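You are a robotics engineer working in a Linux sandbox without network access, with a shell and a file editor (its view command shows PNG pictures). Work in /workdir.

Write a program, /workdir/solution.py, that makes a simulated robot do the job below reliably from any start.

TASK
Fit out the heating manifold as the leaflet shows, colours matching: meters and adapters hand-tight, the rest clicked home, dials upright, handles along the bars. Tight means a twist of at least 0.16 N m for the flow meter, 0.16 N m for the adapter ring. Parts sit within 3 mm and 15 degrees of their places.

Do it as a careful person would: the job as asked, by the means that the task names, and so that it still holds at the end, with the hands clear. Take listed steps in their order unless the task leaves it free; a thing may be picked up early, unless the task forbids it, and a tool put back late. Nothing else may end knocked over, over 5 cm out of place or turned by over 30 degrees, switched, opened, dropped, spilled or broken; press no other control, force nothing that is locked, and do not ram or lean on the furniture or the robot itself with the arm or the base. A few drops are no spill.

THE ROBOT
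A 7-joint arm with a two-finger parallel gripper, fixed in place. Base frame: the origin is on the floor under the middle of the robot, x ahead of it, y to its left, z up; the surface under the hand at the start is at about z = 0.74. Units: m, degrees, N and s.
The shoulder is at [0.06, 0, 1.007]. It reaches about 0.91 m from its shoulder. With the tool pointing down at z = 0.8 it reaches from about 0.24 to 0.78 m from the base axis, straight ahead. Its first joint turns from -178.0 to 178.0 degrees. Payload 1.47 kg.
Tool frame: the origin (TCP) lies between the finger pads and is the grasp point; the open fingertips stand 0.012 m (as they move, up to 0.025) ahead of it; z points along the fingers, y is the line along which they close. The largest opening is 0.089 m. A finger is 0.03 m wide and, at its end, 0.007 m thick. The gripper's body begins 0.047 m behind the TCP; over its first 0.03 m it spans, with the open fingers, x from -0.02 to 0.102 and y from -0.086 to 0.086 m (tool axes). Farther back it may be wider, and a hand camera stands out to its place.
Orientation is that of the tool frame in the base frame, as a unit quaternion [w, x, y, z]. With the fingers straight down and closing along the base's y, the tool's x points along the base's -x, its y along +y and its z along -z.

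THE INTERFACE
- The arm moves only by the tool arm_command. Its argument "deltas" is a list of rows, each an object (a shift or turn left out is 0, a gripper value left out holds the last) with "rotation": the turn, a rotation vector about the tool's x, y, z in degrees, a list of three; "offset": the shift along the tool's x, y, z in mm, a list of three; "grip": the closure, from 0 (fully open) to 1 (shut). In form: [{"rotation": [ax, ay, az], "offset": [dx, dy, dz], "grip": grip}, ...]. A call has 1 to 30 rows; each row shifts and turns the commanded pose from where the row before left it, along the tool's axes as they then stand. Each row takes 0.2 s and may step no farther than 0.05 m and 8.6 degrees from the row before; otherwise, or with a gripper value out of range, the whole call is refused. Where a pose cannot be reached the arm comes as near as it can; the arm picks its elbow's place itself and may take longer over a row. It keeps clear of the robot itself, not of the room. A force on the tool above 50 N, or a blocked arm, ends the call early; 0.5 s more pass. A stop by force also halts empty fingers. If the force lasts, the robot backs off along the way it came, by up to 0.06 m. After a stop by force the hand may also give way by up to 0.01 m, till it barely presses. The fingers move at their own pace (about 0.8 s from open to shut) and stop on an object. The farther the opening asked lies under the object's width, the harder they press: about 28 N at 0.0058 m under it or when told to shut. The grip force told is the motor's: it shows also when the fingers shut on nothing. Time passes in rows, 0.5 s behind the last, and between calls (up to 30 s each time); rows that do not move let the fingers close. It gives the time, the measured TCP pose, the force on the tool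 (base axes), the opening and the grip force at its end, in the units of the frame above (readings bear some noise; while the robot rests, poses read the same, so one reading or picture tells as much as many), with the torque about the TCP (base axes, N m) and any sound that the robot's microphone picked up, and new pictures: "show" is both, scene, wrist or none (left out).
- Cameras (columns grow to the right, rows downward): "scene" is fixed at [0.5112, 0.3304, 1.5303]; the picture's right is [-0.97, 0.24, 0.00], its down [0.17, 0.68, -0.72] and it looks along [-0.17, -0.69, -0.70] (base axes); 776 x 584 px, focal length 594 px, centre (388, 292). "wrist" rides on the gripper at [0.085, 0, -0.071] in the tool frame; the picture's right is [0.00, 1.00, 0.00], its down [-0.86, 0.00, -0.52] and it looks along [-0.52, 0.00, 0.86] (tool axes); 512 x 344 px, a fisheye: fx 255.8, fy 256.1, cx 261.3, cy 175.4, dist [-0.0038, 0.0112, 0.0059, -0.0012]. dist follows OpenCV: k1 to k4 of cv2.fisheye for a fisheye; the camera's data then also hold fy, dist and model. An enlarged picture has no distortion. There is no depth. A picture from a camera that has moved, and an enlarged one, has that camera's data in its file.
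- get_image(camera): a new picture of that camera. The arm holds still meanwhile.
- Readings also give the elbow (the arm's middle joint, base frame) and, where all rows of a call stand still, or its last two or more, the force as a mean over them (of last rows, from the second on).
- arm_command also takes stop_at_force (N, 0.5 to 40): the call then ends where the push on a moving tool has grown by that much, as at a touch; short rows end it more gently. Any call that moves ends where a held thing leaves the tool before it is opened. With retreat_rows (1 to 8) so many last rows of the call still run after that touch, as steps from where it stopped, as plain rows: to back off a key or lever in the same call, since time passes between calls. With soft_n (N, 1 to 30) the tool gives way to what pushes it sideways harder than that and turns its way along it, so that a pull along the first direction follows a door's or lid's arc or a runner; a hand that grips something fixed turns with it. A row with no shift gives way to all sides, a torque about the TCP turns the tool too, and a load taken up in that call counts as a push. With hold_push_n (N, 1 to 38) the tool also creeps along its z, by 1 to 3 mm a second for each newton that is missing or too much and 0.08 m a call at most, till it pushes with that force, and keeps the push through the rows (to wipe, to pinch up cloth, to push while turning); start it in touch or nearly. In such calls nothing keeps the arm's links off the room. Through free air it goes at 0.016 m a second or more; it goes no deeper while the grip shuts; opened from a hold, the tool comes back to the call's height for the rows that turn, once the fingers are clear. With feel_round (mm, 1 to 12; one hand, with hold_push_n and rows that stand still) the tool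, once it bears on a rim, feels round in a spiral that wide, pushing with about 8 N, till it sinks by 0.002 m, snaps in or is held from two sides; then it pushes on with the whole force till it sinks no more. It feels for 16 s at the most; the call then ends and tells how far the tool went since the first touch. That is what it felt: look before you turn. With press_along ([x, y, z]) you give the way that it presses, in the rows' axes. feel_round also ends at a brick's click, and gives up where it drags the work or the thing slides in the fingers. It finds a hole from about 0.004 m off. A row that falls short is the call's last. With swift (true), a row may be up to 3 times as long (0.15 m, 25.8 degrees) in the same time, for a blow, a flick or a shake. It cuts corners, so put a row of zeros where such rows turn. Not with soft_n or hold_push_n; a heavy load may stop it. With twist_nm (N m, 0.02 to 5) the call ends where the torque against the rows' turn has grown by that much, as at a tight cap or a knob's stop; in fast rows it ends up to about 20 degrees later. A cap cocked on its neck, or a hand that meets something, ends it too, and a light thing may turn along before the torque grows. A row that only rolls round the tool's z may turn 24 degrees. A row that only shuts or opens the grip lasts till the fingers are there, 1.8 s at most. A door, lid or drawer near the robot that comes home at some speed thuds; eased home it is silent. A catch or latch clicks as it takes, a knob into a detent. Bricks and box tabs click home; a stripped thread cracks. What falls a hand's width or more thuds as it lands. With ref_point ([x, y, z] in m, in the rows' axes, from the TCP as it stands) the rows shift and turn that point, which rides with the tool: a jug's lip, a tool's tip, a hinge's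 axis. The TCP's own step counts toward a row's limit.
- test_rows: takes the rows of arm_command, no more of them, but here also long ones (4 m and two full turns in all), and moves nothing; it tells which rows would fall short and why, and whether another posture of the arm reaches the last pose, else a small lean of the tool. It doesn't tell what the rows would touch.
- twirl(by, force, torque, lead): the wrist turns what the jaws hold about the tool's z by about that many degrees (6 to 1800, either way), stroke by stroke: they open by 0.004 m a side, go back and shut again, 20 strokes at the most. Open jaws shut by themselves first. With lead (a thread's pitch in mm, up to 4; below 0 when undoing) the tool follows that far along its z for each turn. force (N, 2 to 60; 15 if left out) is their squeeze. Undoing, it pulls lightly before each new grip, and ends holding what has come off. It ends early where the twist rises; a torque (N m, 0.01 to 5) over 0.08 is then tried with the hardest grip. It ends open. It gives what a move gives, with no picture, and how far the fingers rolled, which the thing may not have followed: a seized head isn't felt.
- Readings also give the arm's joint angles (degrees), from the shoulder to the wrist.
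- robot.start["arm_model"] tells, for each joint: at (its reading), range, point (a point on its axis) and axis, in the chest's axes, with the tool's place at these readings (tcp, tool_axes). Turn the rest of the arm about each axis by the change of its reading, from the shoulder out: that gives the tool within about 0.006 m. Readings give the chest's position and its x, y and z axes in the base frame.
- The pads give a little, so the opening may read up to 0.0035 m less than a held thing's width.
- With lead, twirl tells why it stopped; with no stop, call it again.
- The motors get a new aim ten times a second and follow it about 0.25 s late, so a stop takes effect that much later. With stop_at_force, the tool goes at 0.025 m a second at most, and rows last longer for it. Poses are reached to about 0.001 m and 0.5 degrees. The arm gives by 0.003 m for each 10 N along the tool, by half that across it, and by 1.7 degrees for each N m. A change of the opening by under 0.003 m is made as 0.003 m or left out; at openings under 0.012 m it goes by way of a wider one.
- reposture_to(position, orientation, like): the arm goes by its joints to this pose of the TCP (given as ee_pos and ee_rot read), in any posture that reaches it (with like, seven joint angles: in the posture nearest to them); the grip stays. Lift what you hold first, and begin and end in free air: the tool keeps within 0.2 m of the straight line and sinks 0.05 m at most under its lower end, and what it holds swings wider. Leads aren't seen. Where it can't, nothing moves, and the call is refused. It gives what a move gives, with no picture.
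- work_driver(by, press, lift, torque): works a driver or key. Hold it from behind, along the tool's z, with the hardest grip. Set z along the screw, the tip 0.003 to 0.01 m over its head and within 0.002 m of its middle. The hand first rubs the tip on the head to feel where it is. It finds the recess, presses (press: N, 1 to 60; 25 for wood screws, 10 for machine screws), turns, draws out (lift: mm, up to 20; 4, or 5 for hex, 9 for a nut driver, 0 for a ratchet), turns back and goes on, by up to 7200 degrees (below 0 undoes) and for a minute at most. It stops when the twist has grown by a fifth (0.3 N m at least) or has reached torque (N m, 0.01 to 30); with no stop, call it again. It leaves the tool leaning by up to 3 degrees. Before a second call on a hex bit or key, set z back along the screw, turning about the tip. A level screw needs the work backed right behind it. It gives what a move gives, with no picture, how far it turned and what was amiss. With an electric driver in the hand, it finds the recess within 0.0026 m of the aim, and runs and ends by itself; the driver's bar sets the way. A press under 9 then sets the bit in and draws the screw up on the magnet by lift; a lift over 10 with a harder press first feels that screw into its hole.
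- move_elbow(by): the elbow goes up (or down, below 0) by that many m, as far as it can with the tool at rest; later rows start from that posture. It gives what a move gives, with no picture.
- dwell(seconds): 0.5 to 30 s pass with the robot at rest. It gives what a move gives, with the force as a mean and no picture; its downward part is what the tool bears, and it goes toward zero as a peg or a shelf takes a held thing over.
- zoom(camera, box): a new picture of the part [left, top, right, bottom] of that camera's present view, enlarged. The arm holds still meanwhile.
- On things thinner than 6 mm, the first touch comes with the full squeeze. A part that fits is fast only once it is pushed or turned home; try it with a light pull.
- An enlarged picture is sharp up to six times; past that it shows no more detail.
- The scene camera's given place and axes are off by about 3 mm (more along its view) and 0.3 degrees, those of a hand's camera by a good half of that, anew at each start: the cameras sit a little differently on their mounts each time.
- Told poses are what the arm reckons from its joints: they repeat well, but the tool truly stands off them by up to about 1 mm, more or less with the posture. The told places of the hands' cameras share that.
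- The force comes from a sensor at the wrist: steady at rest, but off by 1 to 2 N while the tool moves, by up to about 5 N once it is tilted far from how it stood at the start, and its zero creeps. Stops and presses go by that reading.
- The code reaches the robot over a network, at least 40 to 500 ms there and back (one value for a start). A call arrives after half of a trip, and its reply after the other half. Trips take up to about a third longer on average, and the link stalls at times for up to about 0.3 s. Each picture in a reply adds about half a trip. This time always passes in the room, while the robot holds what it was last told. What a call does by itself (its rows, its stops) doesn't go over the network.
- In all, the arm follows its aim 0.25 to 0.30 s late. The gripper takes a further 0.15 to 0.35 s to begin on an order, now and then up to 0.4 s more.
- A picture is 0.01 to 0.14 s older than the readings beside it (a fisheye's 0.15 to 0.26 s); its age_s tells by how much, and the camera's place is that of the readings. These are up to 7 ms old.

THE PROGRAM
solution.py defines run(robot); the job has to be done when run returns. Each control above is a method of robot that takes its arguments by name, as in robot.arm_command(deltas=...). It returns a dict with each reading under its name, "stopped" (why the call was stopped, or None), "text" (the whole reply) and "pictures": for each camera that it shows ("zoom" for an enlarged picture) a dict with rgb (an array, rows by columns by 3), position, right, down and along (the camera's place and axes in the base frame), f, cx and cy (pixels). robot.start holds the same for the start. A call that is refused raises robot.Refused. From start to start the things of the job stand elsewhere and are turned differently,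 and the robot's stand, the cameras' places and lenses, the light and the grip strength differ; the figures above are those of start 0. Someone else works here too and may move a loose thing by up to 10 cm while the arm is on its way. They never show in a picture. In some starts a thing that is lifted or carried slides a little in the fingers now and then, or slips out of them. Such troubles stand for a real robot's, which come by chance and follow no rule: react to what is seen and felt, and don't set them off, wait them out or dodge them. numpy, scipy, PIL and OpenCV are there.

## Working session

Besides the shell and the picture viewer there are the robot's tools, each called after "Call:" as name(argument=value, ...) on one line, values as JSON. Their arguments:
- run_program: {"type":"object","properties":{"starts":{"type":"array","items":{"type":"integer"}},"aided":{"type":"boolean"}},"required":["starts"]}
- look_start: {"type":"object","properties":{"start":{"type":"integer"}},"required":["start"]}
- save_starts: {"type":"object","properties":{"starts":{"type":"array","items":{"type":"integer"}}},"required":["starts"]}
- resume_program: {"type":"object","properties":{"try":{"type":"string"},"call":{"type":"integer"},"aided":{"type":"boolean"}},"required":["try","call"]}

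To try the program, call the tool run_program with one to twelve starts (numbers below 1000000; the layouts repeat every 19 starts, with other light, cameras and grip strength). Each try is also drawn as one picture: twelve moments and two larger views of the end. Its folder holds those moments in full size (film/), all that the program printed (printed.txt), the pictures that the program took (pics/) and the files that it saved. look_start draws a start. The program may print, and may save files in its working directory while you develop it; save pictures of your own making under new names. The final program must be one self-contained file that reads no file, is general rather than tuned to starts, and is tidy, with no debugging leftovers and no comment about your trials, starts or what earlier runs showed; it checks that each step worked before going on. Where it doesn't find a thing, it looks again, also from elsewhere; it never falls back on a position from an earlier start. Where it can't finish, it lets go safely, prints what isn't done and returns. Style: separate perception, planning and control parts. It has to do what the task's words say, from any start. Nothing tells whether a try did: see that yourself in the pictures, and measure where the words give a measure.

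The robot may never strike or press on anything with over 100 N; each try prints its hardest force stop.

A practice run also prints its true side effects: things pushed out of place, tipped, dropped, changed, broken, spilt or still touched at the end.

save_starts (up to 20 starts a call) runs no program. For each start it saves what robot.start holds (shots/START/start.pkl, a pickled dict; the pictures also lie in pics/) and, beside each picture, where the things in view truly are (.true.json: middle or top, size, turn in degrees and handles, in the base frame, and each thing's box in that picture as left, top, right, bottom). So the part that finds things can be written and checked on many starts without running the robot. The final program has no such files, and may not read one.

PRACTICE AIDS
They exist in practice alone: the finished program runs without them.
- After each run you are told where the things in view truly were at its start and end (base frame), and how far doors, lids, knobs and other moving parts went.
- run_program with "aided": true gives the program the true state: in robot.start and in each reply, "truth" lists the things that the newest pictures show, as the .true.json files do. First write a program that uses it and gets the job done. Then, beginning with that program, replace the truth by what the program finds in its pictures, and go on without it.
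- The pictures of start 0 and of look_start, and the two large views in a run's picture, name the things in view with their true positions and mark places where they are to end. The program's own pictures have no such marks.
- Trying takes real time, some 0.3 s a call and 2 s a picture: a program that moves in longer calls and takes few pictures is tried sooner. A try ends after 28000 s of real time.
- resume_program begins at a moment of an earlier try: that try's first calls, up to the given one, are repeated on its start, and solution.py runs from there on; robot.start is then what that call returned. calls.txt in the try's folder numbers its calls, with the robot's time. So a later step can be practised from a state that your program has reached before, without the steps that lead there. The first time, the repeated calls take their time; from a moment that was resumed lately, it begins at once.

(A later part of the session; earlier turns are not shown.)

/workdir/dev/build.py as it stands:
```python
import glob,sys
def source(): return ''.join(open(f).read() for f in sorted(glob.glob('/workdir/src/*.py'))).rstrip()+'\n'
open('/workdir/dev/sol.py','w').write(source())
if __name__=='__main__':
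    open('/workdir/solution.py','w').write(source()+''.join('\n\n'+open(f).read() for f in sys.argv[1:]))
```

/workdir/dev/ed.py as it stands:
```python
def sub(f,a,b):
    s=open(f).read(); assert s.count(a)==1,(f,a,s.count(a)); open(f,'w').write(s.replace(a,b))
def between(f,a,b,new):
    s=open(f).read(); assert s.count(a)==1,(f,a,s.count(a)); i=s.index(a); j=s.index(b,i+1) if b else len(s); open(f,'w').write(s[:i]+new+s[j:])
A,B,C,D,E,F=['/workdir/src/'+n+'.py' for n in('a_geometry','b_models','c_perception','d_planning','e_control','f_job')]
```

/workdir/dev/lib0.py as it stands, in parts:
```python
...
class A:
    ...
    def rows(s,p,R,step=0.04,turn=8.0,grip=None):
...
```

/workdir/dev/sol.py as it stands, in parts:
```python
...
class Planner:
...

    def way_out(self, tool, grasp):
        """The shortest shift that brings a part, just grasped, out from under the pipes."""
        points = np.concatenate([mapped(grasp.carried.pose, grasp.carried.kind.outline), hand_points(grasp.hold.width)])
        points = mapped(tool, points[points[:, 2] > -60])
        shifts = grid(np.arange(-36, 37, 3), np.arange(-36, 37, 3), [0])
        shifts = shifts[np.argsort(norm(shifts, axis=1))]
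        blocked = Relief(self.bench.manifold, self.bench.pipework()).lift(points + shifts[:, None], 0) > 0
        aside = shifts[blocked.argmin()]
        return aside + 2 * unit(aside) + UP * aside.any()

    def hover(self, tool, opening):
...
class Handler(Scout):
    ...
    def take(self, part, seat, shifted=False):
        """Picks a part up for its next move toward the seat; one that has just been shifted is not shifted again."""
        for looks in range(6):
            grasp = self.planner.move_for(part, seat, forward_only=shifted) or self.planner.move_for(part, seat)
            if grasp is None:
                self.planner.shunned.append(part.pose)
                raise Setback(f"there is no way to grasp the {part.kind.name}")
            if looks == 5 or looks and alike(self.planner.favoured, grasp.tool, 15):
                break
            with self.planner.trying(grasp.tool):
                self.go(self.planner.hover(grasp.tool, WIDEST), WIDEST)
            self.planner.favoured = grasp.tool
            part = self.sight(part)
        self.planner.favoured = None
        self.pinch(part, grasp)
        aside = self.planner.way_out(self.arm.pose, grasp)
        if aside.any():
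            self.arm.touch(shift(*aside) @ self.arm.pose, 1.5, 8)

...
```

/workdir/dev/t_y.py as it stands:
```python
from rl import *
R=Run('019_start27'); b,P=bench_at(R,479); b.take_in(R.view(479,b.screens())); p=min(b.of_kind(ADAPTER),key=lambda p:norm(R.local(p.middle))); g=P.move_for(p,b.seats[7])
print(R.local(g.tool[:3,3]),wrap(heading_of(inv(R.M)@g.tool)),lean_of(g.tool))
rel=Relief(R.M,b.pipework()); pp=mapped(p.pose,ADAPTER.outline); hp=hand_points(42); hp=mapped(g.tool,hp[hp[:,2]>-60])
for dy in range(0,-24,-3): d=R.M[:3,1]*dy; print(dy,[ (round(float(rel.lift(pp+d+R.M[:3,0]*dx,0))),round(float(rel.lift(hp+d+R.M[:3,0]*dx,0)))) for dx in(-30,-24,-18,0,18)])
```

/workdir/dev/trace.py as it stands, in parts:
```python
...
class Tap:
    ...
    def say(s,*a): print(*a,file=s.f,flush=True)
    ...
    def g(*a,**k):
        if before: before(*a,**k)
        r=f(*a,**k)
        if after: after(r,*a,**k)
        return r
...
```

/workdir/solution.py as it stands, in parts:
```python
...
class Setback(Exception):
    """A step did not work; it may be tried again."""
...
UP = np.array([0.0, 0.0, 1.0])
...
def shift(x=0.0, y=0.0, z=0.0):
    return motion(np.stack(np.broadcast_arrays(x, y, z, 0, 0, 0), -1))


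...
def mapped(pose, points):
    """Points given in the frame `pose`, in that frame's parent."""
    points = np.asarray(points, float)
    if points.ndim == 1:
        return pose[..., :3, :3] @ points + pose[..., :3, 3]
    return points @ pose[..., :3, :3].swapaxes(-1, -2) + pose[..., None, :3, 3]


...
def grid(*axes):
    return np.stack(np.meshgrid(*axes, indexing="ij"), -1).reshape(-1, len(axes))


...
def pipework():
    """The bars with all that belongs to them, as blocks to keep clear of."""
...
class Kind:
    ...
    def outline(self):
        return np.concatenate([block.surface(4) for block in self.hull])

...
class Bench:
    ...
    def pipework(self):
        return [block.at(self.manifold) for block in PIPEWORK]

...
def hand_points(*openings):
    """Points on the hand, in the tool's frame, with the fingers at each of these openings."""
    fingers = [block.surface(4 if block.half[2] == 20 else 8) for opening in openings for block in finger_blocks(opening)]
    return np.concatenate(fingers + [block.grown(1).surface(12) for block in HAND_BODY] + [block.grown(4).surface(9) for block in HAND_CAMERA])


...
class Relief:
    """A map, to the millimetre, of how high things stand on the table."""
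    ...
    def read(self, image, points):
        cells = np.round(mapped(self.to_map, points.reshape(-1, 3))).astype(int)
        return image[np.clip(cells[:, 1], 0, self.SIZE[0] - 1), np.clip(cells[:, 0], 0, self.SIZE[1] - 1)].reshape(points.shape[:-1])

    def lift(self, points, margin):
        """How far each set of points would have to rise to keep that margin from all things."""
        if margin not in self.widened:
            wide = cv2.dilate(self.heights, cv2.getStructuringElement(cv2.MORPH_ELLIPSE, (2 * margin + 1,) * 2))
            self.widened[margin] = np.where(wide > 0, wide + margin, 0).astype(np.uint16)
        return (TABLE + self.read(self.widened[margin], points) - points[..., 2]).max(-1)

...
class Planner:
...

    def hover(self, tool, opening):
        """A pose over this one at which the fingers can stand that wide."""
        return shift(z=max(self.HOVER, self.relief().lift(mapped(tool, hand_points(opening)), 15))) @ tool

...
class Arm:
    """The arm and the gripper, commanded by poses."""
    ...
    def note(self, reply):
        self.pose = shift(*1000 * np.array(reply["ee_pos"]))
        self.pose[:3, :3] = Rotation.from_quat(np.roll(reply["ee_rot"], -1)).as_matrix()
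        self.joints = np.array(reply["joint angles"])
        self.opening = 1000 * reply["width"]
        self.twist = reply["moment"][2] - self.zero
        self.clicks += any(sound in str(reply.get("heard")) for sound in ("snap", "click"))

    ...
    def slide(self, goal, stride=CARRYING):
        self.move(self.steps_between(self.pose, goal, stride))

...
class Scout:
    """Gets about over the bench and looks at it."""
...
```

```bash
cd /workdir/dev; python3 - <<'EOF'
from ed import *
between(D,"    def way_out(self, tool, grasp):","    def hover(self, tool, opening):",'''    def way_out(self, tool, grasp):
        """The shift that best brings a part, just grasped, out from under the pipes."""
        pipes = Relief(self.bench.manifold, self.bench.pipework())
        shifts = grid(np.arange(-36, 37, 2), np.arange(-36, 37, 2), [0])[:, None]
        part = mapped(tool @ grasp.carried.pose, grasp.carried.kind.outline[::3])
        covered = (pipes.lift((part + shifts)[:, :, None], 1) > 0).mean(1)
        blocked = pipes.lift(mapped(tool, hand_points(grasp.hold.width)[::3]) + shifts, 0) > 0
        return shifts[np.argmin(covered + blocked + norm(shifts[:, 0], axis=1) / 2000), 0]

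''')
sub(F,"self.arm.touch(shift(*aside) @ self.arm.pose, 1.5, 8)","self.arm.touch(shift(*aside + UP) @ self.arm.pose, 1.5, 8)")
EOF
python3 -c "import build"; cat >> t_y.py <<'EOF'
import time; t=time.time(); print(P.way_out(g.tool,g)@R.M[:3,:3],time.time()-t)
EOF
python3 t_y.py | tail -1
cat > slip.py <<'EOF'
# ---- development only: opens the fingers now and then during a carry, to practise recoveries
SLIP_CHANCE=0.14; SEAT_CHANCE=0.22; MOST=8; MINUTES=62
class Enough(BaseException): pass
_run2=run
def run(robot):
    rng=np.random.default_rng(int(abs(robot.start['pictures']['scene']['position'][0])*1e6)%100000); st=dict(left=None,n=0); t0=time.time()
    go,command,touch=Scout.go,Arm.command,Arm.touch
    def go2(s,goal,opening=None):
        if time.time()-t0>60*MINUTES and not s.held: raise Enough
        if s.held and st['n']<MOST and rng.random()<SLIP_CHANCE:
            st['left']=int(rng.random()**1.5*(4+norm((goal-s.arm.pose)[:3,3])/17))
        try: return go(s,goal,opening)
        finally: st['left']=None
    def drop(s,rows,k):
        st['n']+=1; rows=[{"offset":q[:3],"rotation":q[3:]} for q in np.array(list(rows)+[np.zeros(6)]*2,float).tolist()]
        rows[k]['grip']=float(np.clip(1-(s.opening+14)/89,0,1))
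        s.robot.say('FAKE SLIP call',len(s.robot.calls)+1)
        s.note(s.robot.arm_command(deltas=rows)); command(s,s.PAUSE,0)
        return 'the held thing left the tool (practice)'
    def command2(s,steps,opening=None,**o):
        k=st['left']
        if k is None or o: return command(s,steps,opening,**o)
        if k>=len(steps): st['left']-=len(steps); return command(s,steps,opening)
        st['left']=None
        if k>24: command(s,steps[:k-20]); steps=steps[k-20:]; k=20
        return drop(s,steps[:k+4],k)
    def touch2(s,goal,stride,force):
        if sys._getframe(1).f_code.co_name=='insert' and stride==4 and st['n']<MOST and rng.random()<SEAT_CHANCE:
            s.slide(shift(*rng.normal(size=2)*1.0,-rng.uniform(0,26))@s.pose); raise Setback(drop(s,s.PAUSE,0))
        return touch(s,goal,stride,force)
    Scout.go,Arm.command,Arm.touch=go2,command2,touch2
    try: _run2(robot)
    except Enough: print('time cap')
import sys
EOF
grep -n "except Exception" trace.py; cd ..; python3 dev/build.py dev/trace.py dev/slip.py; python3 -c "import ast;ast.parse(open('solution.py').read())"
```

```text
[-6. -6. -0.] 0.07009673118591309
75:    except Exception: traceback.print_exc(limit=-3); T.say(traceback.format_exc())
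```

```bash
cd /workdir; sed -i 's/time.time()-t0>60\*MINUTES/robot.t>60*MINUTES/; s/MINUTES=62/MINUTES=65/' dev/slip.py; python3 dev/build.py dev/trace.py dev/slip.py; grep -n "MINUTES" solution.py; du -sh runs; df -h /workdir | tail -1
```

```text
2361:SLIP_CHANCE=0.14; SEAT_CHANCE=0.22; MOST=8; MINUTES=65
2368:        if robot.t>60*MINUTES and not s.held: raise Enough
2.8G	runs
/dev/vda        252G  4.3G   77G   6% /
```

Call:
run_program(starts=[38,39,40,41,42,43,44,45,46,47,48,49], aided=true)

```text
start 38: the program ran to its end; ended at 5 s after 2 calls; force stops 0; side effects: none; picture: runs/020_start38/film.png
truly, at the start (base frame, m): flow meter middle [0.196, -0.77, 0.752], turned 109.0 degrees; locking collar middle [0.281, -0.748, 0.748], turned 11.0 degrees; adapter ring middle [0.216, -0.391, 0.749], turned 58.0 degrees; green actuator middle [0.636, -0.408, 0.765], turned -110.0 degrees; flow meter middle [0.486, -0.498, 0.757], turned -14.0 degrees; locking collar middle [0.235, -0.713, 0.748], turned 142.0 degrees; adapter ring middle [0.091, -0.542, 0.749], turned -93.0 degrees; orange actuator middle [0.463, -0.036, 0.765], turned 33.0 degrees; flow meter middle [0.236, -0.529, 0.752], turned 43.0 degrees; locking collar middle [0.152, -0.425, 0.748], turned -159.0 degrees; adapter ring middle [0.048, -0.686, 0.749], turned 25.0 degrees; purple actuator middle [0.688, -0.229, 0.765], turned -58.0 degrees; air vent middle [0.567, -0.453, 0.756], turned -2.0 degrees; red thermometer middle [0.591, -0.081, 0.756], turned -60.0 degrees; red valve handle middle [0.432, -0.259, 0.749], turned -159.0 degrees; blue thermometer middle [0.738, -0.163, 0.756], turned -171.0 degrees
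truly, at the end (base frame, m): flow meter middle [0.196, -0.77, 0.752], turned 109.0 degrees; locking collar middle [0.281, -0.748, 0.748], turned 11.0 degrees; adapter ring middle [0.216, -0.391, 0.749], turned 58.0 degrees; green actuator middle [0.636, -0.408, 0.765], turned -110.0 degrees; flow meter middle [0.486, -0.498, 0.757], turned -14.0 degrees; locking collar middle [0.235, -0.713, 0.748], turned 142.0 degrees; adapter ring middle [0.091, -0.542, 0.749], turned -93.0 degrees; orange actuator middle [0.463, -0.036, 0.765], turned 33.0 degrees; flow meter middle [0.236, -0.529, 0.752], turned 43.0 degrees; locking collar middle [0.152, -0.425, 0.748], turned -159.0 degrees; adapter ring middle [0.048, -0.686, 0.749], turned 25.0 degrees; purple actuator middle [0.688, -0.229, 0.765], turned -58.0 degrees; air vent middle [0.567, -0.453, 0.756], turned -2.0 degrees; red thermometer middle [0.591, -0.081, 0.756], turned -60.0 degrees; red valve handle middle [0.432, -0.259, 0.749], turned -159.0 degrees; blue thermometer middle [0.738, -0.163, 0.756], turned -171.0 degrees
Traceback (most recent call last):
  File "solution.py", line 1835, in find_manifold
    return self.measure_manifold(rough)
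           ~~~~~~~~~~~~~~~~~~~~~^^^^^^^
  File "solution.py", line 1819, in measure_manifold
    self.go(rough @ shift(x, y, 195) @ hand_pose(heading, 0), WIDEST)
    ~~~~~~~^^^^^^^^^^^^^^^^^^^^^^^^^^^^^^^^^^^^^^^^^^^^^^^^^^^^^^^^^^
  File "solution.py", line 2368, in go2
    if robot.t>60*MINUTES and not s.held: raise Enough
       ^^^^^^^^^^^^^^^^^^
TypeError: '>' not supported between instances of 'function' and 'int'
done 0/0, setbacks 0, cpu 3 s

start 39: the program ran to its end; ended at 4 s after 2 calls; force stops 0; side effects: none; picture: runs/020_start39/film.png
truly, at the start (base frame, m): flow meter middle [0.444, -0.109, 0.752], turned 94.0 degrees; locking collar middle [0.743, -0.343, 0.748], turned 62.0 degrees; adapter ring middle [0.592, -0.508, 0.749], turned -122.0 degrees; green actuator middle [0.456, 0.036, 0.765], turned -58.0 degrees; flow meter middle [0.479, -0.502, 0.752], turned -177.0 degrees; locking collar middle [0.79, -0.409, 0.748], turned -137.0 degrees; adapter ring middle [0.735, -0.124, 0.749], turned -157.0 degrees; orange actuator middle [0.523, 0.274, 0.765], turned 25.0 degrees; flow meter middle [0.485, -0.224, 0.752], turned -156.0 degrees; locking collar middle [0.357, -0.361, 0.748], turned 161.0 degrees; adapter ring middle [0.355, -0.155, 0.749], turned -179.0 degrees; purple actuator middle [0.417, 0.268, 0.765], turned -90.0 degrees; air vent middle [0.765, -0.3, 0.756], turned -60.0 degrees; red thermometer middle [0.762, 0.151, 0.756], turned 133.0 degrees; red valve handle middle [0.458, 0.438, 0.749], turned 119.0 degrees; blue thermometer middle [0.692, 0.299, 0.756], turned 125.0 degrees
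truly, at the end (base frame, m): flow meter middle [0.444, -0.109, 0.752], turned 94.0 degrees; locking collar middle [0.743, -0.343, 0.748], turned 62.0 degrees; adapter ring middle [0.592, -0.508, 0.749], turned -122.0 degrees; green actuator middle [0.456, 0.036, 0.765], turned -58.0 degrees; flow meter middle [0.479, -0.502, 0.752], turned -177.0 degrees; locking collar middle [0.79, -0.409, 0.748], turned -137.0 degrees; adapter ring middle [0.735, -0.124, 0.749], turned -157.0 degrees; orange actuator middle [0.523, 0.274, 0.765], turned 25.0 degrees; flow meter middle [0.485, -0.224, 0.752], turned -156.0 degrees; locking collar middle [0.357, -0.361, 0.748], turned 161.0 degrees; adapter ring middle [0.355, -0.155, 0.749], turned -179.0 degrees; purple actuator middle [0.417, 0.268, 0.765], turned -90.0 degrees; air vent middle [0.765, -0.3, 0.756], turned -60.0 degrees; red thermometer middle [0.762, 0.151, 0.756], turned 133.0 degrees; red valve handle middle [0.458, 0.438, 0.749], turned 119.0 degrees; blue thermometer middle [0.692, 0.299, 0.756], turned 125.0 degrees
Traceback (most recent call last):
  File "solution.py", line 1835, in find_manifold
    return self.measure_manifold(rough)
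           ~~~~~~~~~~~~~~~~~~~~~^^^^^^^
  File "solution.py", line 1819, in measure_manifold
    self.go(rough @ shift(x, y, 195) @ hand_pose(heading, 0), WIDEST)
    ~~~~~~~^^^^^^^^^^^^^^^^^^^^^^^^^^^^^^^^^^^^^^^^^^^^^^^^^^^^^^^^^^
  File "solution.py", line 2368, in go2
    if robot.t>60*MINUTES and not s.held: raise Enough
       ^^^^^^^^^^^^^^^^^^
TypeError: '>' not supported between instances of 'function' and 'int'
done 0/0, setbacks 0, cpu 3 s

start 40: the program ran to its end; ended at 5 s after 2 calls; force stops 0; side effects: none; picture: runs/020_start40/film.png
truly, at the start (base frame, m): flow meter middle [0.492, -0.197, 0.752], turned -159.0 degrees; locking collar middle [0.684, -0.264, 0.748], turned 126.0 degrees; adapter ring middle [0.759, -0.083, 0.749], turned -166.0 degrees; green actuator middle [0.576, 0.427, 0.765], turned -95.0 degrees; flow meter middle [0.387, -0.275, 0.752], turned 28.0 degrees; locking collar middle [0.771, -0.149, 0.748], turned 155.0 degrees; adapter ring middle [0.772, -0.248, 0.749], turned 177.0 degrees; orange actuator middle [0.38, 0.197, 0.765], turned -139.0 degrees; flow meter middle [0.592, -0.162, 0.752], turned -127.0 degrees; locking collar middle [0.407, -0.08, 0.748], turned -13.0 degrees; adapter ring middle [0.535, -0.403, 0.749], turned -46.0 degrees; purple actuator middle [0.564, 0.318, 0.765], turned 117.0 degrees; air vent middle [0.713, -0.001, 0.756], turned 37.0 degrees; red thermometer middle [0.444, 0.055, 0.756], turned 78.0 degrees; red valve handle middle [0.731, 0.15, 0.749], turned 69.0 degrees; blue thermometer middle [0.496, 0.321, 0.756], turned 69.0 degrees
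truly, at the end (base frame, m): flow meter middle [0.492, -0.197, 0.752], turned -159.0 degrees; locking collar middle [0.684, -0.264, 0.748], turned 126.0 degrees; adapter ring middle [0.759, -0.083, 0.749], turned -166.0 degrees; green actuator middle [0.576, 0.427, 0.765], turned -95.0 degrees; flow meter middle [0.387, -0.275, 0.752], turned 28.0 degrees; locking collar middle [0.771, -0.149, 0.748], turned 155.0 degrees; adapter ring middle [0.772, -0.248, 0.749], turned 177.0 degrees; orange actuator middle [0.38, 0.197, 0.765], turned -139.0 degrees; flow meter middle [0.592, -0.162, 0.752], turned -127.0 degrees; locking collar middle [0.407, -0.08, 0.748], turned -13.0 degrees; adapter ring middle [0.535, -0.403, 0.749], turned -46.0 degrees; purple actuator middle [0.564, 0.318, 0.765], turned 117.0 degrees; air vent middle [0.713, -0.001, 0.756], turned 37.0 degrees; red thermometer middle [0.444, 0.055, 0.756], turned 78.0 degrees; red valve handle middle [0.731, 0.15, 0.749], turned 69.0 degrees; blue thermometer middle [0.496, 0.321, 0.756], turned 69.0 degrees
Traceback (most recent call last):
  File "solution.py", line 1835, in find_manifold
    return self.measure_manifold(rough)
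           ~~~~~~~~~~~~~~~~~~~~~^^^^^^^
  File "solution.py", line 1819, in measure_manifold
    self.go(rough @ shift(x, y, 195) @ hand_pose(heading, 0), WIDEST)
    ~~~~~~~^^^^^^^^^^^^^^^^^^^^^^^^^^^^^^^^^^^^^^^^^^^^^^^^^^^^^^^^^^
  File "solution.py", line 2368, in go2
    if robot.t>60*MINUTES and not s.held: raise Enough
       ^^^^^^^^^^^^^^^^^^
TypeError: '>' not supported between instances of 'function' and 'int'
done 0/0, setbacks 0, cpu 3 s

start 41: the program ran to its end; ended at 5 s after 2 calls; force stops 0; side effects: none; picture: runs/020_start41/film.png
truly, at the start (base frame, m): flow meter middle [0.606, -0.321, 0.752], turned 172.0 degrees; locking collar middle [0.477, -0.16, 0.748], turned 4.0 degrees; adapter ring middle [0.476, -0.075, 0.749], turned 15.0 degrees; green actuator middle [0.583, 0.35, 0.765], turned -45.0 degrees; flow meter middle [0.532, 0.073, 0.752], turned -175.0 degrees; locking collar middle [0.776, -0.121, 0.748], turned 121.0 degrees; adapter ring middle [0.713, -0.289, 0.749], turned 133.0 degrees; orange actuator middle [0.41, 0.25, 0.765], turned -43.0 degrees; flow meter middle [0.784, -0.329, 0.752], turned -94.0 degrees; locking collar middle [0.752, -0.046, 0.748], turned -163.0 degrees; adapter ring middle [0.67, -0.418, 0.749], turned -151.0 degrees; purple actuator middle [0.784, 0.322, 0.765], turned 100.0 degrees; air vent middle [0.408, -0.163, 0.756], turned 15.0 degrees; red thermometer middle [0.741, 0.238, 0.756], turned -4.0 degrees; red valve handle middle [0.434, 0.46, 0.749], turned 124.0 degrees; blue thermometer middle [0.742, 0.445, 0.756], turned -152.0 degrees
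truly, at the end (base frame, m): flow meter middle [0.606, -0.321, 0.752], turned 172.0 degrees; locking collar middle [0.477, -0.16, 0.748], turned 4.0 degrees; adapter ring middle [0.476, -0.075, 0.749], turned 15.0 degrees; green actuator middle [0.583, 0.35, 0.765], turned -45.0 degrees; flow meter middle [0.532, 0.073, 0.752], turned -175.0 degrees; locking collar middle [0.776, -0.121, 0.748], turned 121.0 degrees; adapter ring middle [0.713, -0.289, 0.749], turned 133.0 degrees; orange actuator middle [0.41, 0.25, 0.765], turned -43.0 degrees; flow meter middle [0.784, -0.329, 0.752], turned -94.0 degrees; locking collar middle [0.752, -0.046, 0.748], turned -163.0 degrees; adapter ring middle [0.67, -0.418, 0.749], turned -151.0 degrees; purple actuator middle [0.784, 0.322, 0.765], turned 100.0 degrees; air vent middle [0.408, -0.163, 0.756], turned 15.0 degrees; red thermometer middle [0.741, 0.238, 0.756], turned -4.0 degrees; red valve handle middle [0.434, 0.46, 0.749], turned 124.0 degrees; blue thermometer middle [0.742, 0.445, 0.756], turned -152.0 degrees
Traceback (most recent call last):
  File "solution.py", line 1835, in find_manifold
    return self.measure_manifold(rough)
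           ~~~~~~~~~~~~~~~~~~~~~^^^^^^^
  File "solution.py", line 1819, in measure_manifold
    self.go(rough @ shift(x, y, 195) @ hand_pose(heading, 0), WIDEST)
    ~~~~~~~^^^^^^^^^^^^^^^^^^^^^^^^^^^^^^^^^^^^^^^^^^^^^^^^^^^^^^^^^^
  File "solution.py", line 2368, in go2
    if robot.t>60*MINUTES and not s.held: raise Enough
       ^^^^^^^^^^^^^^^^^^
TypeError: '>' not supported between instances of 'function' and 'int'
done 0/0, setbacks 0, cpu 3 s

start 42: the program ran to its end; ended at 5 s after 2 calls; force stops 0; side effects: none; picture: runs/020_start42/film.png
truly, at the start (base frame, m): flow meter middle [0.702, -0.479, 0.752], turned 30.0 degrees; locking collar middle [0.468, -0.203, 0.748], turned -95.0 degrees; adapter ring middle [0.658, -0.39, 0.749], turned 82.0 degrees; green actuator middle [0.62, 0.309, 0.765], turned 140.0 degrees; flow meter middle [0.764, -0.273, 0.752], turned 98.0 degrees; locking collar middle [0.696, -0.152, 0.748], turned -102.0 degrees; adapter ring middle [0.42, -0.436, 0.749], turned -154.0 degrees; orange actuator middle [0.352, 0.154, 0.765], turned 119.0 degrees; flow meter middle [0.756, -0.013, 0.752], turned -51.0 degrees; locking collar middle [0.756, -0.103, 0.748], turned 118.0 degrees; adapter ring middle [0.536, -0.433, 0.749], turned 153.0 degrees; purple actuator middle [0.805, 0.229, 0.765], turned 133.0 degrees; air vent middle [0.569, -0.341, 0.756], turned 109.0 degrees; red thermometer middle [0.682, -0.078, 0.756], turned -49.0 degrees; red valve handle middle [0.708, 0.096, 0.749], turned -150.0 degrees; blue thermometer middle [0.664, 0.389, 0.756], turned 118.0 degrees
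truly, at the end (base frame, m): flow meter middle [0.702, -0.479, 0.752], turned 30.0 degrees; locking collar middle [0.468, -0.203, 0.748], turned -95.0 degrees; adapter ring middle [0.658, -0.39, 0.749], turned 82.0 degrees; green actuator middle [0.62, 0.309, 0.765], turned 140.0 degrees; flow meter middle [0.764, -0.273, 0.752], turned 98.0 degrees; locking collar middle [0.696, -0.152, 0.748], turned -102.0 degrees; adapter ring middle [0.42, -0.436, 0.749], turned -154.0 degrees; orange actuator middle [0.352, 0.154, 0.765], turned 119.0 degrees; flow meter middle [0.756, -0.013, 0.752], turned -51.0 degrees; locking collar middle [0.756, -0.103, 0.748], turned 118.0 degrees; adapter ring middle [0.536, -0.433, 0.749], turned 153.0 degrees; purple actuator middle [0.805, 0.229, 0.765], turned 133.0 degrees; air vent middle [0.569, -0.341, 0.756], turned 109.0 degrees; red thermometer middle [0.682, -0.078, 0.756], turned -49.0 degrees; red valve handle middle [0.708, 0.096, 0.749], turned -150.0 degrees; blue thermometer middle [0.664, 0.389, 0.756], turned 118.0 degrees
Traceback (most recent call last):
  File "solution.py", line 1835, in find_manifold
    return self.measure_manifold(rough)
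           ~~~~~~~~~~~~~~~~~~~~~^^^^^^^
  File "solution.py", line 1819, in measure_manifold
    self.go(rough @ shift(x, y, 195) @ hand_pose(heading, 0), WIDEST)
    ~~~~~~~^^^^^^^^^^^^^^^^^^^^^^^^^^^^^^^^^^^^^^^^^^^^^^^^^^^^^^^^^^
  File "solution.py", line 2368, in go2
    if robot.t>60*MINUTES and not s.held: raise Enough
       ^^^^^^^^^^^^^^^^^^
TypeError: '>' not supported between instances of 'function' and 'int'
done 0/0, setbacks 0, cpu 3 s

start 43: the program ran to its end; ended at 5 s after 2 calls; force stops 0; side effects: none; picture: runs/020_start43/film.png
truly, at the start (base frame, m): flow meter middle [0.723, -0.336, 0.752], turned 2.0 degrees; locking collar middle [0.502, -0.242, 0.748], turned 49.0 degrees; adapter ring middle [0.71, -0.057, 0.749], turned 120.0 degrees; green actuator middle [0.805, 0.335, 0.765], turned -119.0 degrees; flow meter middle [0.748, 0.103, 0.752], turned -129.0 degrees; locking collar middle [0.43, 0.059, 0.748], turned 23.0 degrees; adapter ring middle [0.692, -0.224, 0.749], turned -29.0 degrees; orange actuator middle [0.604, 0.419, 0.765], turned 174.0 degrees; flow meter middle [0.524, -0.309, 0.752], turned -174.0 degrees; locking collar middle [0.776, 0.02, 0.748], turned -141.0 degrees; adapter ring middle [0.326, -0.207, 0.749], turned -106.0 degrees; purple actuator middle [0.344, 0.426, 0.765], turned -118.0 degrees; air vent middle [0.419, -0.041, 0.756], turned -123.0 degrees; red thermometer middle [0.421, 0.349, 0.756], turned 9.0 degrees; red valve handle middle [0.708, 0.361, 0.749], turned 155.0 degrees; blue thermometer middle [0.387, 0.225, 0.756], turned 160.0 degrees
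truly, at the end (base frame, m): flow meter middle [0.723, -0.336, 0.752], turned 2.0 degrees; locking collar middle [0.502, -0.242, 0.748], turned 49.0 degrees; adapter ring middle [0.71, -0.057, 0.749], turned 120.0 degrees; green actuator middle [0.805, 0.335, 0.765], turned -119.0 degrees; flow meter middle [0.748, 0.103, 0.752], turned -129.0 degrees; locking collar middle [0.43, 0.059, 0.748], turned 23.0 degrees; adapter ring middle [0.692, -0.224, 0.749], turned -29.0 degrees; orange actuator middle [0.604, 0.419, 0.765], turned 174.0 degrees; flow meter middle [0.524, -0.309, 0.752], turned -174.0 degrees; locking collar middle [0.776, 0.02, 0.748], turned -141.0 degrees; adapter ring middle [0.326, -0.207, 0.749], turned -106.0 degrees; purple actuator middle [0.344, 0.426, 0.765], turned -118.0 degrees; air vent middle [0.419, -0.041, 0.756], turned -123.0 degrees; red thermometer middle [0.421, 0.349, 0.756], turned 9.0 degrees; red valve handle middle [0.708, 0.361, 0.749], turned 155.0 degrees; blue thermometer middle [0.387, 0.225, 0.756], turned 160.0 degrees
Traceback (most recent call last):
  File "solution.py", line 1835, in find_manifold
    return self.measure_manifold(rough)
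           ~~~~~~~~~~~~~~~~~~~~~^^^^^^^
  File "solution.py", line 1819, in measure_manifold
    self.go(rough @ shift(x, y, 195) @ hand_pose(heading, 0), WIDEST)
    ~~~~~~~^^^^^^^^^^^^^^^^^^^^^^^^^^^^^^^^^^^^^^^^^^^^^^^^^^^^^^^^^^
  File "solution.py", line 2368, in go2
    if robot.t>60*MINUTES and not s.held: raise Enough
       ^^^^^^^^^^^^^^^^^^
TypeError: '>' not supported between instances of 'function' and 'int'
done 0/0, setbacks 0, cpu 3 s

start 44: the program ran to its end; ended at 5 s after 2 calls; force stops 0; side effects: none; picture: runs/020_start44/film.png
truly, at the start (base frame, m): flow meter middle [0.467, -0.028, 0.752], turned -86.0 degrees; locking collar middle [0.464, -0.223, 0.748], turned -127.0 degrees; adapter ring middle [0.483, -0.449, 0.749], turned -128.0 degrees; green actuator middle [0.735, 0.002, 0.765], turned -143.0 degrees; flow meter middle [0.614, -0.434, 0.752], turned -115.0 degrees; locking collar middle [0.637, -0.505, 0.748], turned 10.0 degrees; adapter ring middle [0.519, -0.547, 0.749], turned 165.0 degrees; orange actuator middle [0.486, 0.202, 0.765], turned -39.0 degrees; flow meter middle [0.744, -0.505, 0.752], turned 120.0 degrees; locking collar middle [0.714, -0.197, 0.748], turned 103.0 degrees; adapter ring middle [0.814, -0.434, 0.749], turned 39.0 degrees; purple actuator middle [0.651, 0.249, 0.765], turned 152.0 degrees; air vent middle [0.375, -0.304, 0.756], turned -172.0 degrees; red thermometer middle [0.444, -0.101, 0.756], turned -89.0 degrees; red valve handle middle [0.58, 0.289, 0.749], turned 175.0 degrees; blue thermometer middle [0.453, 0.088, 0.756], turned -78.0 degrees
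truly, at the end (base frame, m): flow meter middle [0.467, -0.028, 0.752], turned -86.0 degrees; locking collar middle [0.464, -0.223, 0.748], turned -127.0 degrees; adapter ring middle [0.483, -0.449, 0.749], turned -128.0 degrees; green actuator middle [0.735, 0.002, 0.765], turned -143.0 degrees; flow meter middle [0.614, -0.434, 0.752], turned -115.0 degrees; locking collar middle [0.637, -0.505, 0.748], turned 10.0 degrees; adapter ring middle [0.519, -0.547, 0.749], turned 165.0 degrees; orange actuator middle [0.486, 0.202, 0.765], turned -39.0 degrees; flow meter middle [0.744, -0.505, 0.752], turned 120.0 degrees; locking collar middle [0.714, -0.197, 0.748], turned 103.0 degrees; adapter ring middle [0.814, -0.434, 0.749], turned 39.0 degrees; purple actuator middle [0.651, 0.249, 0.765], turned 152.0 degrees; air vent middle [0.375, -0.304, 0.756], turned -172.0 degrees; red thermometer middle [0.444, -0.101, 0.756], turned -89.0 degrees; red valve handle middle [0.58, 0.289, 0.749], turned 175.0 degrees; blue thermometer middle [0.453, 0.088, 0.756], turned -78.0 degrees
Traceback (most recent call last):
  File "solution.py", line 1835, in find_manifold
    return self.measure_manifold(rough)
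           ~~~~~~~~~~~~~~~~~~~~~^^^^^^^
  File "solution.py", line 1819, in measure_manifold
    self.go(rough @ shift(x, y, 195) @ hand_pose(heading, 0), WIDEST)
    ~~~~~~~^^^^^^^^^^^^^^^^^^^^^^^^^^^^^^^^^^^^^^^^^^^^^^^^^^^^^^^^^^
  File "solution.py", line 2368, in go2
    if robot.t>60*MINUTES and not s.held: raise Enough
       ^^^^^^^^^^^^^^^^^^
TypeError: '>' not supported between instances of 'function' and 'int'
done 0/0, setbacks 0, cpu 2 s

start 45: the program ran to its end; ended at 5 s after 2 calls; force stops 0; side effects: none; picture: runs/020_start45/film.png
truly, at the start (base frame, m): flow meter middle [0.734, 0.031, 0.752], turned -10.0 degrees; locking collar middle [0.507, -0.389, 0.748], turned -150.0 degrees; adapter ring middle [0.665, -0.344, 0.749], turned 135.0 degrees; green actuator middle [0.834, 0.26, 0.765], turned 144.0 degrees; flow meter middle [0.733, -0.178, 0.752], turned -75.0 degrees; locking collar middle [0.764, -0.31, 0.748], turned -54.0 degrees; adapter ring middle [0.449, -0.474, 0.749], turned 69.0 degrees; orange actuator middle [0.621, 0.411, 0.765], turned 78.0 degrees; flow meter middle [0.751, -0.441, 0.752], turned 97.0 degrees; locking collar middle [0.764, -0.067, 0.748], turned 24.0 degrees; adapter ring middle [0.575, -0.362, 0.749], turned -175.0 degrees; purple actuator middle [0.406, 0.379, 0.765], turned -32.0 degrees; air vent middle [0.421, -0.012, 0.756], turned -88.0 degrees; red thermometer middle [0.685, 0.312, 0.756], turned 32.0 degrees; red valve handle middle [0.75, 0.277, 0.749], turned -110.0 degrees; blue thermometer middle [0.47, 0.268, 0.756], turned 136.0 degrees
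truly, at the end (base frame, m): flow meter middle [0.734, 0.031, 0.752], turned -10.0 degrees; locking collar middle [0.507, -0.389, 0.748], turned -150.0 degrees; adapter ring middle [0.665, -0.344, 0.749], turned 135.0 degrees; green actuator middle [0.834, 0.26, 0.765], turned 144.0 degrees; flow meter middle [0.733, -0.178, 0.752], turned -75.0 degrees; locking collar middle [0.764, -0.31, 0.748], turned -54.0 degrees; adapter ring middle [0.449, -0.474, 0.749], turned 69.0 degrees; orange actuator middle [0.621, 0.411, 0.765], turned 78.0 degrees; flow meter middle [0.751, -0.441, 0.752], turned 97.0 degrees; locking collar middle [0.764, -0.067, 0.748], turned 24.0 degrees; adapter ring middle [0.575, -0.362, 0.749], turned -175.0 degrees; purple actuator middle [0.406, 0.379, 0.765], turned -32.0 degrees; air vent middle [0.421, -0.012, 0.756], turned -88.0 degrees; red thermometer middle [0.685, 0.312, 0.756], turned 32.0 degrees; red valve handle middle [0.75, 0.277, 0.749], turned -110.0 degrees; blue thermometer middle [0.47, 0.268, 0.756], turned 136.0 degrees
Traceback (most recent call last):
  File "solution.py", line 1835, in find_manifold
    return self.measure_manifold(rough)
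           ~~~~~~~~~~~~~~~~~~~~~^^^^^^^
  File "solution.py", line 1819, in measure_manifold
    self.go(rough @ shift(x, y, 195) @ hand_pose(heading, 0), WIDEST)
    ~~~~~~~^^^^^^^^^^^^^^^^^^^^^^^^^^^^^^^^^^^^^^^^^^^^^^^^^^^^^^^^^^
  File "solution.py", line 2368, in go2
    if robot.t>60*MINUTES and not s.held: raise Enough
       ^^^^^^^^^^^^^^^^^^
TypeError: '>' not supported between instances of 'function' and 'int'
done 0/0, setbacks 0, cpu 3 s

start 46: the program ran to its end; ended at 5 s after 2 calls; force stops 0; side effects: none; picture: runs/020_start46/film.png
truly, at the start (base frame, m): flow meter middle [0.637, -0.277, 0.752], turned -46.0 degrees; locking collar middle [0.501, -0.326, 0.748], turned 20.0 degrees; adapter ring middle [0.39, -0.004, 0.749], turned -84.0 degrees; green actuator middle [0.448, 0.222, 0.765], turned 47.0 degrees; flow meter middle [0.469, -0.242, 0.752], turned -22.0 degrees; locking collar middle [0.817, -0.339, 0.748], turned -137.0 degrees; adapter ring middle [0.339, -0.264, 0.749], turned -123.0 degrees; orange actuator middle [0.701, 0.443, 0.765], turned 7.0 degrees; flow meter middle [0.742, -0.254, 0.752], turned -54.0 degrees; locking collar middle [0.721, 0.059, 0.748], turned -115.0 degrees; adapter ring middle [0.633, -0.393, 0.749], turned 83.0 degrees; purple actuator middle [0.714, 0.141, 0.765], turned 164.0 degrees; air vent middle [0.698, -0.045, 0.758], turned -14.0 degrees; red thermometer middle [0.434, 0.42, 0.756], turned -36.0 degrees; red valve handle middle [0.537, 0.344, 0.749], turned 79.0 degrees; blue thermometer middle [0.508, 0.569, 0.756], turned 113.0 degrees
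truly, at the end (base frame, m): flow meter middle [0.637, -0.277, 0.752], turned -46.0 degrees; locking collar middle [0.501, -0.326, 0.748], turned 20.0 degrees; adapter ring middle [0.39, -0.004, 0.749], turned -84.0 degrees; green actuator middle [0.448, 0.222, 0.765], turned 47.0 degrees; flow meter middle [0.469, -0.242, 0.752], turned -22.0 degrees; locking collar middle [0.817, -0.339, 0.748], turned -137.0 degrees; adapter ring middle [0.339, -0.264, 0.749], turned -123.0 degrees; orange actuator middle [0.701, 0.443, 0.765], turned 7.0 degrees; flow meter middle [0.742, -0.254, 0.752], turned -54.0 degrees; locking collar middle [0.721, 0.059, 0.748], turned -115.0 degrees; adapter ring middle [0.633, -0.393, 0.749], turned 83.0 degrees; purple actuator middle [0.714, 0.141, 0.765], turned 164.0 degrees; air vent middle [0.698, -0.045, 0.758], turned -14.0 degrees; red thermometer middle [0.434, 0.42, 0.756], turned -36.0 degrees; red valve handle middle [0.537, 0.344, 0.749], turned 79.0 degrees; blue thermometer middle [0.508, 0.569, 0.756], turned 113.0 degrees
Traceback (most recent call last):
  File "solution.py", line 1835, in find_manifold
    return self.measure_manifold(rough)
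           ~~~~~~~~~~~~~~~~~~~~~^^^^^^^
  File "solution.py", line 1819, in measure_manifold
    self.go(rough @ shift(x, y, 195) @ hand_pose(heading, 0), WIDEST)
    ~~~~~~~^^^^^^^^^^^^^^^^^^^^^^^^^^^^^^^^^^^^^^^^^^^^^^^^^^^^^^^^^^
  File "solution.py", line 2368, in go2
    if robot.t>60*MINUTES and not s.held: raise Enough
       ^^^^^^^^^^^^^^^^^^
TypeError: '>' not supported between instances of 'function' and 'int'
done 0/0, setbacks 0, cpu 2 s

start 47: the program ran to its end; ended at 5 s after 2 calls; force stops 0; side effects: none; picture: runs/020_start47/film.png
truly, at the start (base frame, m): flow meter middle [0.49, -0.297, 0.752], turned -160.0 degrees; locking collar middle [0.456, 0.059, 0.748], turned 103.0 degrees; adapter ring middle [0.548, -0.426, 0.749], turned -100.0 degrees; green actuator middle [0.477, 0.279, 0.765], turned -5.0 degrees; flow meter middle [0.351, -0.093, 0.752], turned -3.0 degrees; locking collar middle [0.792, -0.042, 0.748], turned -3.0 degrees; adapter ring middle [0.612, -0.36, 0.749], turned 63.0 degrees; orange actuator middle [0.81, 0.327, 0.765], turned -92.0 degrees; flow meter middle [0.581, -0.208, 0.752], turned 13.0 degrees; locking collar middle [0.706, -0.084, 0.748], turned -143.0 degrees; adapter ring middle [0.746, -0.459, 0.749], turned 168.0 degrees; purple actuator middle [0.531, 0.392, 0.765], turned -89.0 degrees; air vent middle [0.43, -0.113, 0.756], turned 90.0 degrees; red thermometer middle [0.599, 0.453, 0.756], turned -87.0 degrees; red valve handle middle [0.696, 0.137, 0.749], turned 130.0 degrees; blue thermometer middle [0.79, 0.237, 0.756], turned -166.0 degrees
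truly, at the end (base frame, m): flow meter middle [0.49, -0.297, 0.752], turned -160.0 degrees; locking collar middle [0.456, 0.059, 0.748], turned 103.0 degrees; adapter ring middle [0.548, -0.426, 0.749], turned -100.0 degrees; green actuator middle [0.477, 0.279, 0.765], turned -5.0 degrees; flow meter middle [0.351, -0.093, 0.752], turned -3.0 degrees; locking collar middle [0.792, -0.042, 0.748], turned -3.0 degrees; adapter ring middle [0.612, -0.36, 0.749], turned 63.0 degrees; orange actuator middle [0.81, 0.327, 0.765], turned -92.0 degrees; flow meter middle [0.581, -0.208, 0.752], turned 13.0 degrees; locking collar middle [0.706, -0.084, 0.748], turned -143.0 degrees; adapter ring middle [0.746, -0.459, 0.749], turned 168.0 degrees; purple actuator middle [0.531, 0.392, 0.765], turned -89.0 degrees; air vent middle [0.43, -0.113, 0.756], turned 90.0 degrees; red thermometer middle [0.599, 0.453, 0.756], turned -87.0 degrees; red valve handle middle [0.696, 0.137, 0.749], turned 130.0 degrees; blue thermometer middle [0.79, 0.237, 0.756], turned -166.0 degrees
Traceback (most recent call last):
  File "solution.py", line 1835, in find_manifold
    return self.measure_manifold(rough)
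           ~~~~~~~~~~~~~~~~~~~~~^^^^^^^
  File "solution.py", line 1819, in measure_manifold
    self.go(rough @ shift(x, y, 195) @ hand_pose(heading, 0), WIDEST)
    ~~~~~~~^^^^^^^^^^^^^^^^^^^^^^^^^^^^^^^^^^^^^^^^^^^^^^^^^^^^^^^^^^
  File "solution.py", line 2368, in go2
    if robot.t>60*MINUTES and not s.held: raise Enough
       ^^^^^^^^^^^^^^^^^^
TypeError: '>' not supported between instances of 'function' and 'int'
done 0/0, setbacks 0, cpu 3 s

start 48: the program ran to its end; ended at 5 s after 2 calls; force stops 0; side effects: none; picture: runs/020_start48/film.png
truly, at the start (base frame, m): flow meter middle [0.622, -0.384, 0.752], turned 100.0 degrees; locking collar middle [0.77, -0.186, 0.748], turned -148.0 degrees; adapter ring middle [0.363, -0.228, 0.749], turned -39.0 degrees; green actuator middle [0.449, -0.014, 0.765], turned 142.0 degrees; flow meter middle [0.672, -0.31, 0.752], turned -124.0 degrees; locking collar middle [0.534, -0.496, 0.748], turned 98.0 degrees; adapter ring middle [0.386, -0.515, 0.749], turned 24.0 degrees; orange actuator middle [0.784, 0.222, 0.765], turned -61.0 degrees; flow meter middle [0.753, -0.462, 0.752], turned -29.0 degrees; locking collar middle [0.703, -0.188, 0.748], turned 108.0 degrees; adapter ring middle [0.774, -0.27, 0.749], turned 13.0 degrees; purple actuator middle [0.52, 0.204, 0.765], turned 165.0 degrees; air vent middle [0.481, -0.244, 0.756], turned 43.0 degrees; red thermometer middle [0.596, 0.31, 0.756], turned -169.0 degrees; red valve handle middle [0.695, -0.061, 0.749], turned 70.0 degrees; blue thermometer middle [0.754, 0.059, 0.756], turned 75.0 degrees
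truly, at the end (base frame, m): flow meter middle [0.622, -0.384, 0.752], turned 100.0 degrees; locking collar middle [0.77, -0.186, 0.748], turned -148.0 degrees; adapter ring middle [0.363, -0.228, 0.749], turned -39.0 degrees; green actuator middle [0.449, -0.014, 0.765], turned 142.0 degrees; flow meter middle [0.672, -0.31, 0.752], turned -124.0 degrees; locking collar middle [0.534, -0.496, 0.748], turned 98.0 degrees; adapter ring middle [0.386, -0.515, 0.749], turned 24.0 degrees; orange actuator middle [0.784, 0.222, 0.765], turned -61.0 degrees; flow meter middle [0.753, -0.462, 0.752], turned -29.0 degrees; locking collar middle [0.703, -0.188, 0.748], turned 108.0 degrees; adapter ring middle [0.774, -0.27, 0.749], turned 13.0 degrees; purple actuator middle [0.52, 0.204, 0.765], turned 165.0 degrees; air vent middle [0.481, -0.244, 0.756], turned 43.0 degrees; red thermometer middle [0.596, 0.31, 0.756], turned -169.0 degrees; red valve handle middle [0.695, -0.061, 0.749], turned 70.0 degrees; blue thermometer middle [0.754, 0.059, 0.756], turned 75.0 degrees
Traceback (most recent call last):
  File "solution.py", line 1835, in find_manifold
    return self.measure_manifold(rough)
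           ~~~~~~~~~~~~~~~~~~~~~^^^^^^^
  File "solution.py", line 1819, in measure_manifold
    self.go(rough @ shift(x, y, 195) @ hand_pose(heading, 0), WIDEST)
    ~~~~~~~^^^^^^^^^^^^^^^^^^^^^^^^^^^^^^^^^^^^^^^^^^^^^^^^^^^^^^^^^^
  File "solution.py", line 2368, in go2
    if robot.t>60*MINUTES and not s.held: raise Enough
       ^^^^^^^^^^^^^^^^^^
TypeError: '>' not supported between instances of 'function' and 'int'
done 0/0, setbacks 0, cpu 2 s

start 49: the program ran to its end; ended at 5 s after 2 calls; force stops 0; side effects: none; picture: runs/020_start49/film.png
truly, at the start (base frame, m): flow meter middle [0.741, -0.048, 0.752], turned 75.0 degrees; locking collar middle [0.766, -0.206, 0.748], turned -76.0 degrees; adapter ring middle [0.667, -0.525, 0.749], turned -129.0 degrees; green actuator middle [0.448, 0.338, 0.765], turned -166.0 degrees; flow meter middle [0.445, -0.057, 0.752], turned -148.0 degrees; locking collar middle [0.704, -0.122, 0.748], turned -95.0 degrees; adapter ring middle [0.668, -0.363, 0.749], turned -70.0 degrees; orange actuator middle [0.763, 0.184, 0.765], turned -87.0 degrees; flow meter middle [0.35, -0.176, 0.752], turned 121.0 degrees; locking collar middle [0.512, -0.372, 0.748], turned 154.0 degrees; adapter ring middle [0.475, -0.453, 0.749], turned -69.0 degrees; purple actuator middle [0.739, 0.068, 0.765], turned 34.0 degrees; air vent middle [0.393, -0.394, 0.756], turned 147.0 degrees; red thermometer middle [0.683, 0.346, 0.756], turned -31.0 degrees; red valve handle middle [0.603, 0.308, 0.749], turned 53.0 degrees; blue thermometer middle [0.781, 0.38, 0.756], turned -83.0 degrees
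truly, at the end (base frame, m): flow meter middle [0.741, -0.048, 0.752], turned 75.0 degrees; locking collar middle [0.766, -0.206, 0.748], turned -76.0 degrees; adapter ring middle [0.667, -0.525, 0.749], turned -129.0 degrees; green actuator middle [0.448, 0.338, 0.765], turned -166.0 degrees; flow meter middle [0.445, -0.057, 0.752], turned -148.0 degrees; locking collar middle [0.704, -0.122, 0.748], turned -95.0 degrees; adapter ring middle [0.668, -0.363, 0.749], turned -70.0 degrees; orange actuator middle [0.763, 0.184, 0.765], turned -87.0 degrees; flow meter middle [0.35, -0.176, 0.752], turned 121.0 degrees; locking collar middle [0.512, -0.372, 0.748], turned 154.0 degrees; adapter ring middle [0.475, -0.453, 0.749], turned -69.0 degrees; purple actuator middle [0.739, 0.068, 0.765], turned 34.0 degrees; air vent middle [0.393, -0.394, 0.756], turned 147.0 degrees; red thermometer middle [0.683, 0.346, 0.756], turned -31.0 degrees; red valve handle middle [0.603, 0.308, 0.749], turned 53.0 degrees; blue thermometer middle [0.781, 0.38, 0.756], turned -83.0 degrees
Traceback (most recent call last):
  File "solution.py", line 1835, in find_manifold
    return self.measure_manifold(rough)
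           ~~~~~~~~~~~~~~~~~~~~~^^^^^^^
  File "solution.py", line 1819, in measure_manifold
    self.go(rough @ shift(x, y, 195) @ hand_pose(heading, 0), WIDEST)
    ~~~~~~~^^^^^^^^^^^^^^^^^^^^^^^^^^^^^^^^^^^^^^^^^^^^^^^^^^^^^^^^^^
  File "solution.py", line 2368, in go2
    if robot.t>60*MINUTES and not s.held: raise Enough
       ^^^^^^^^^^^^^^^^^^
TypeError: '>' not supported between instances of 'function' and 'int'
done 0/0, setbacks 0, cpu 2 s
```

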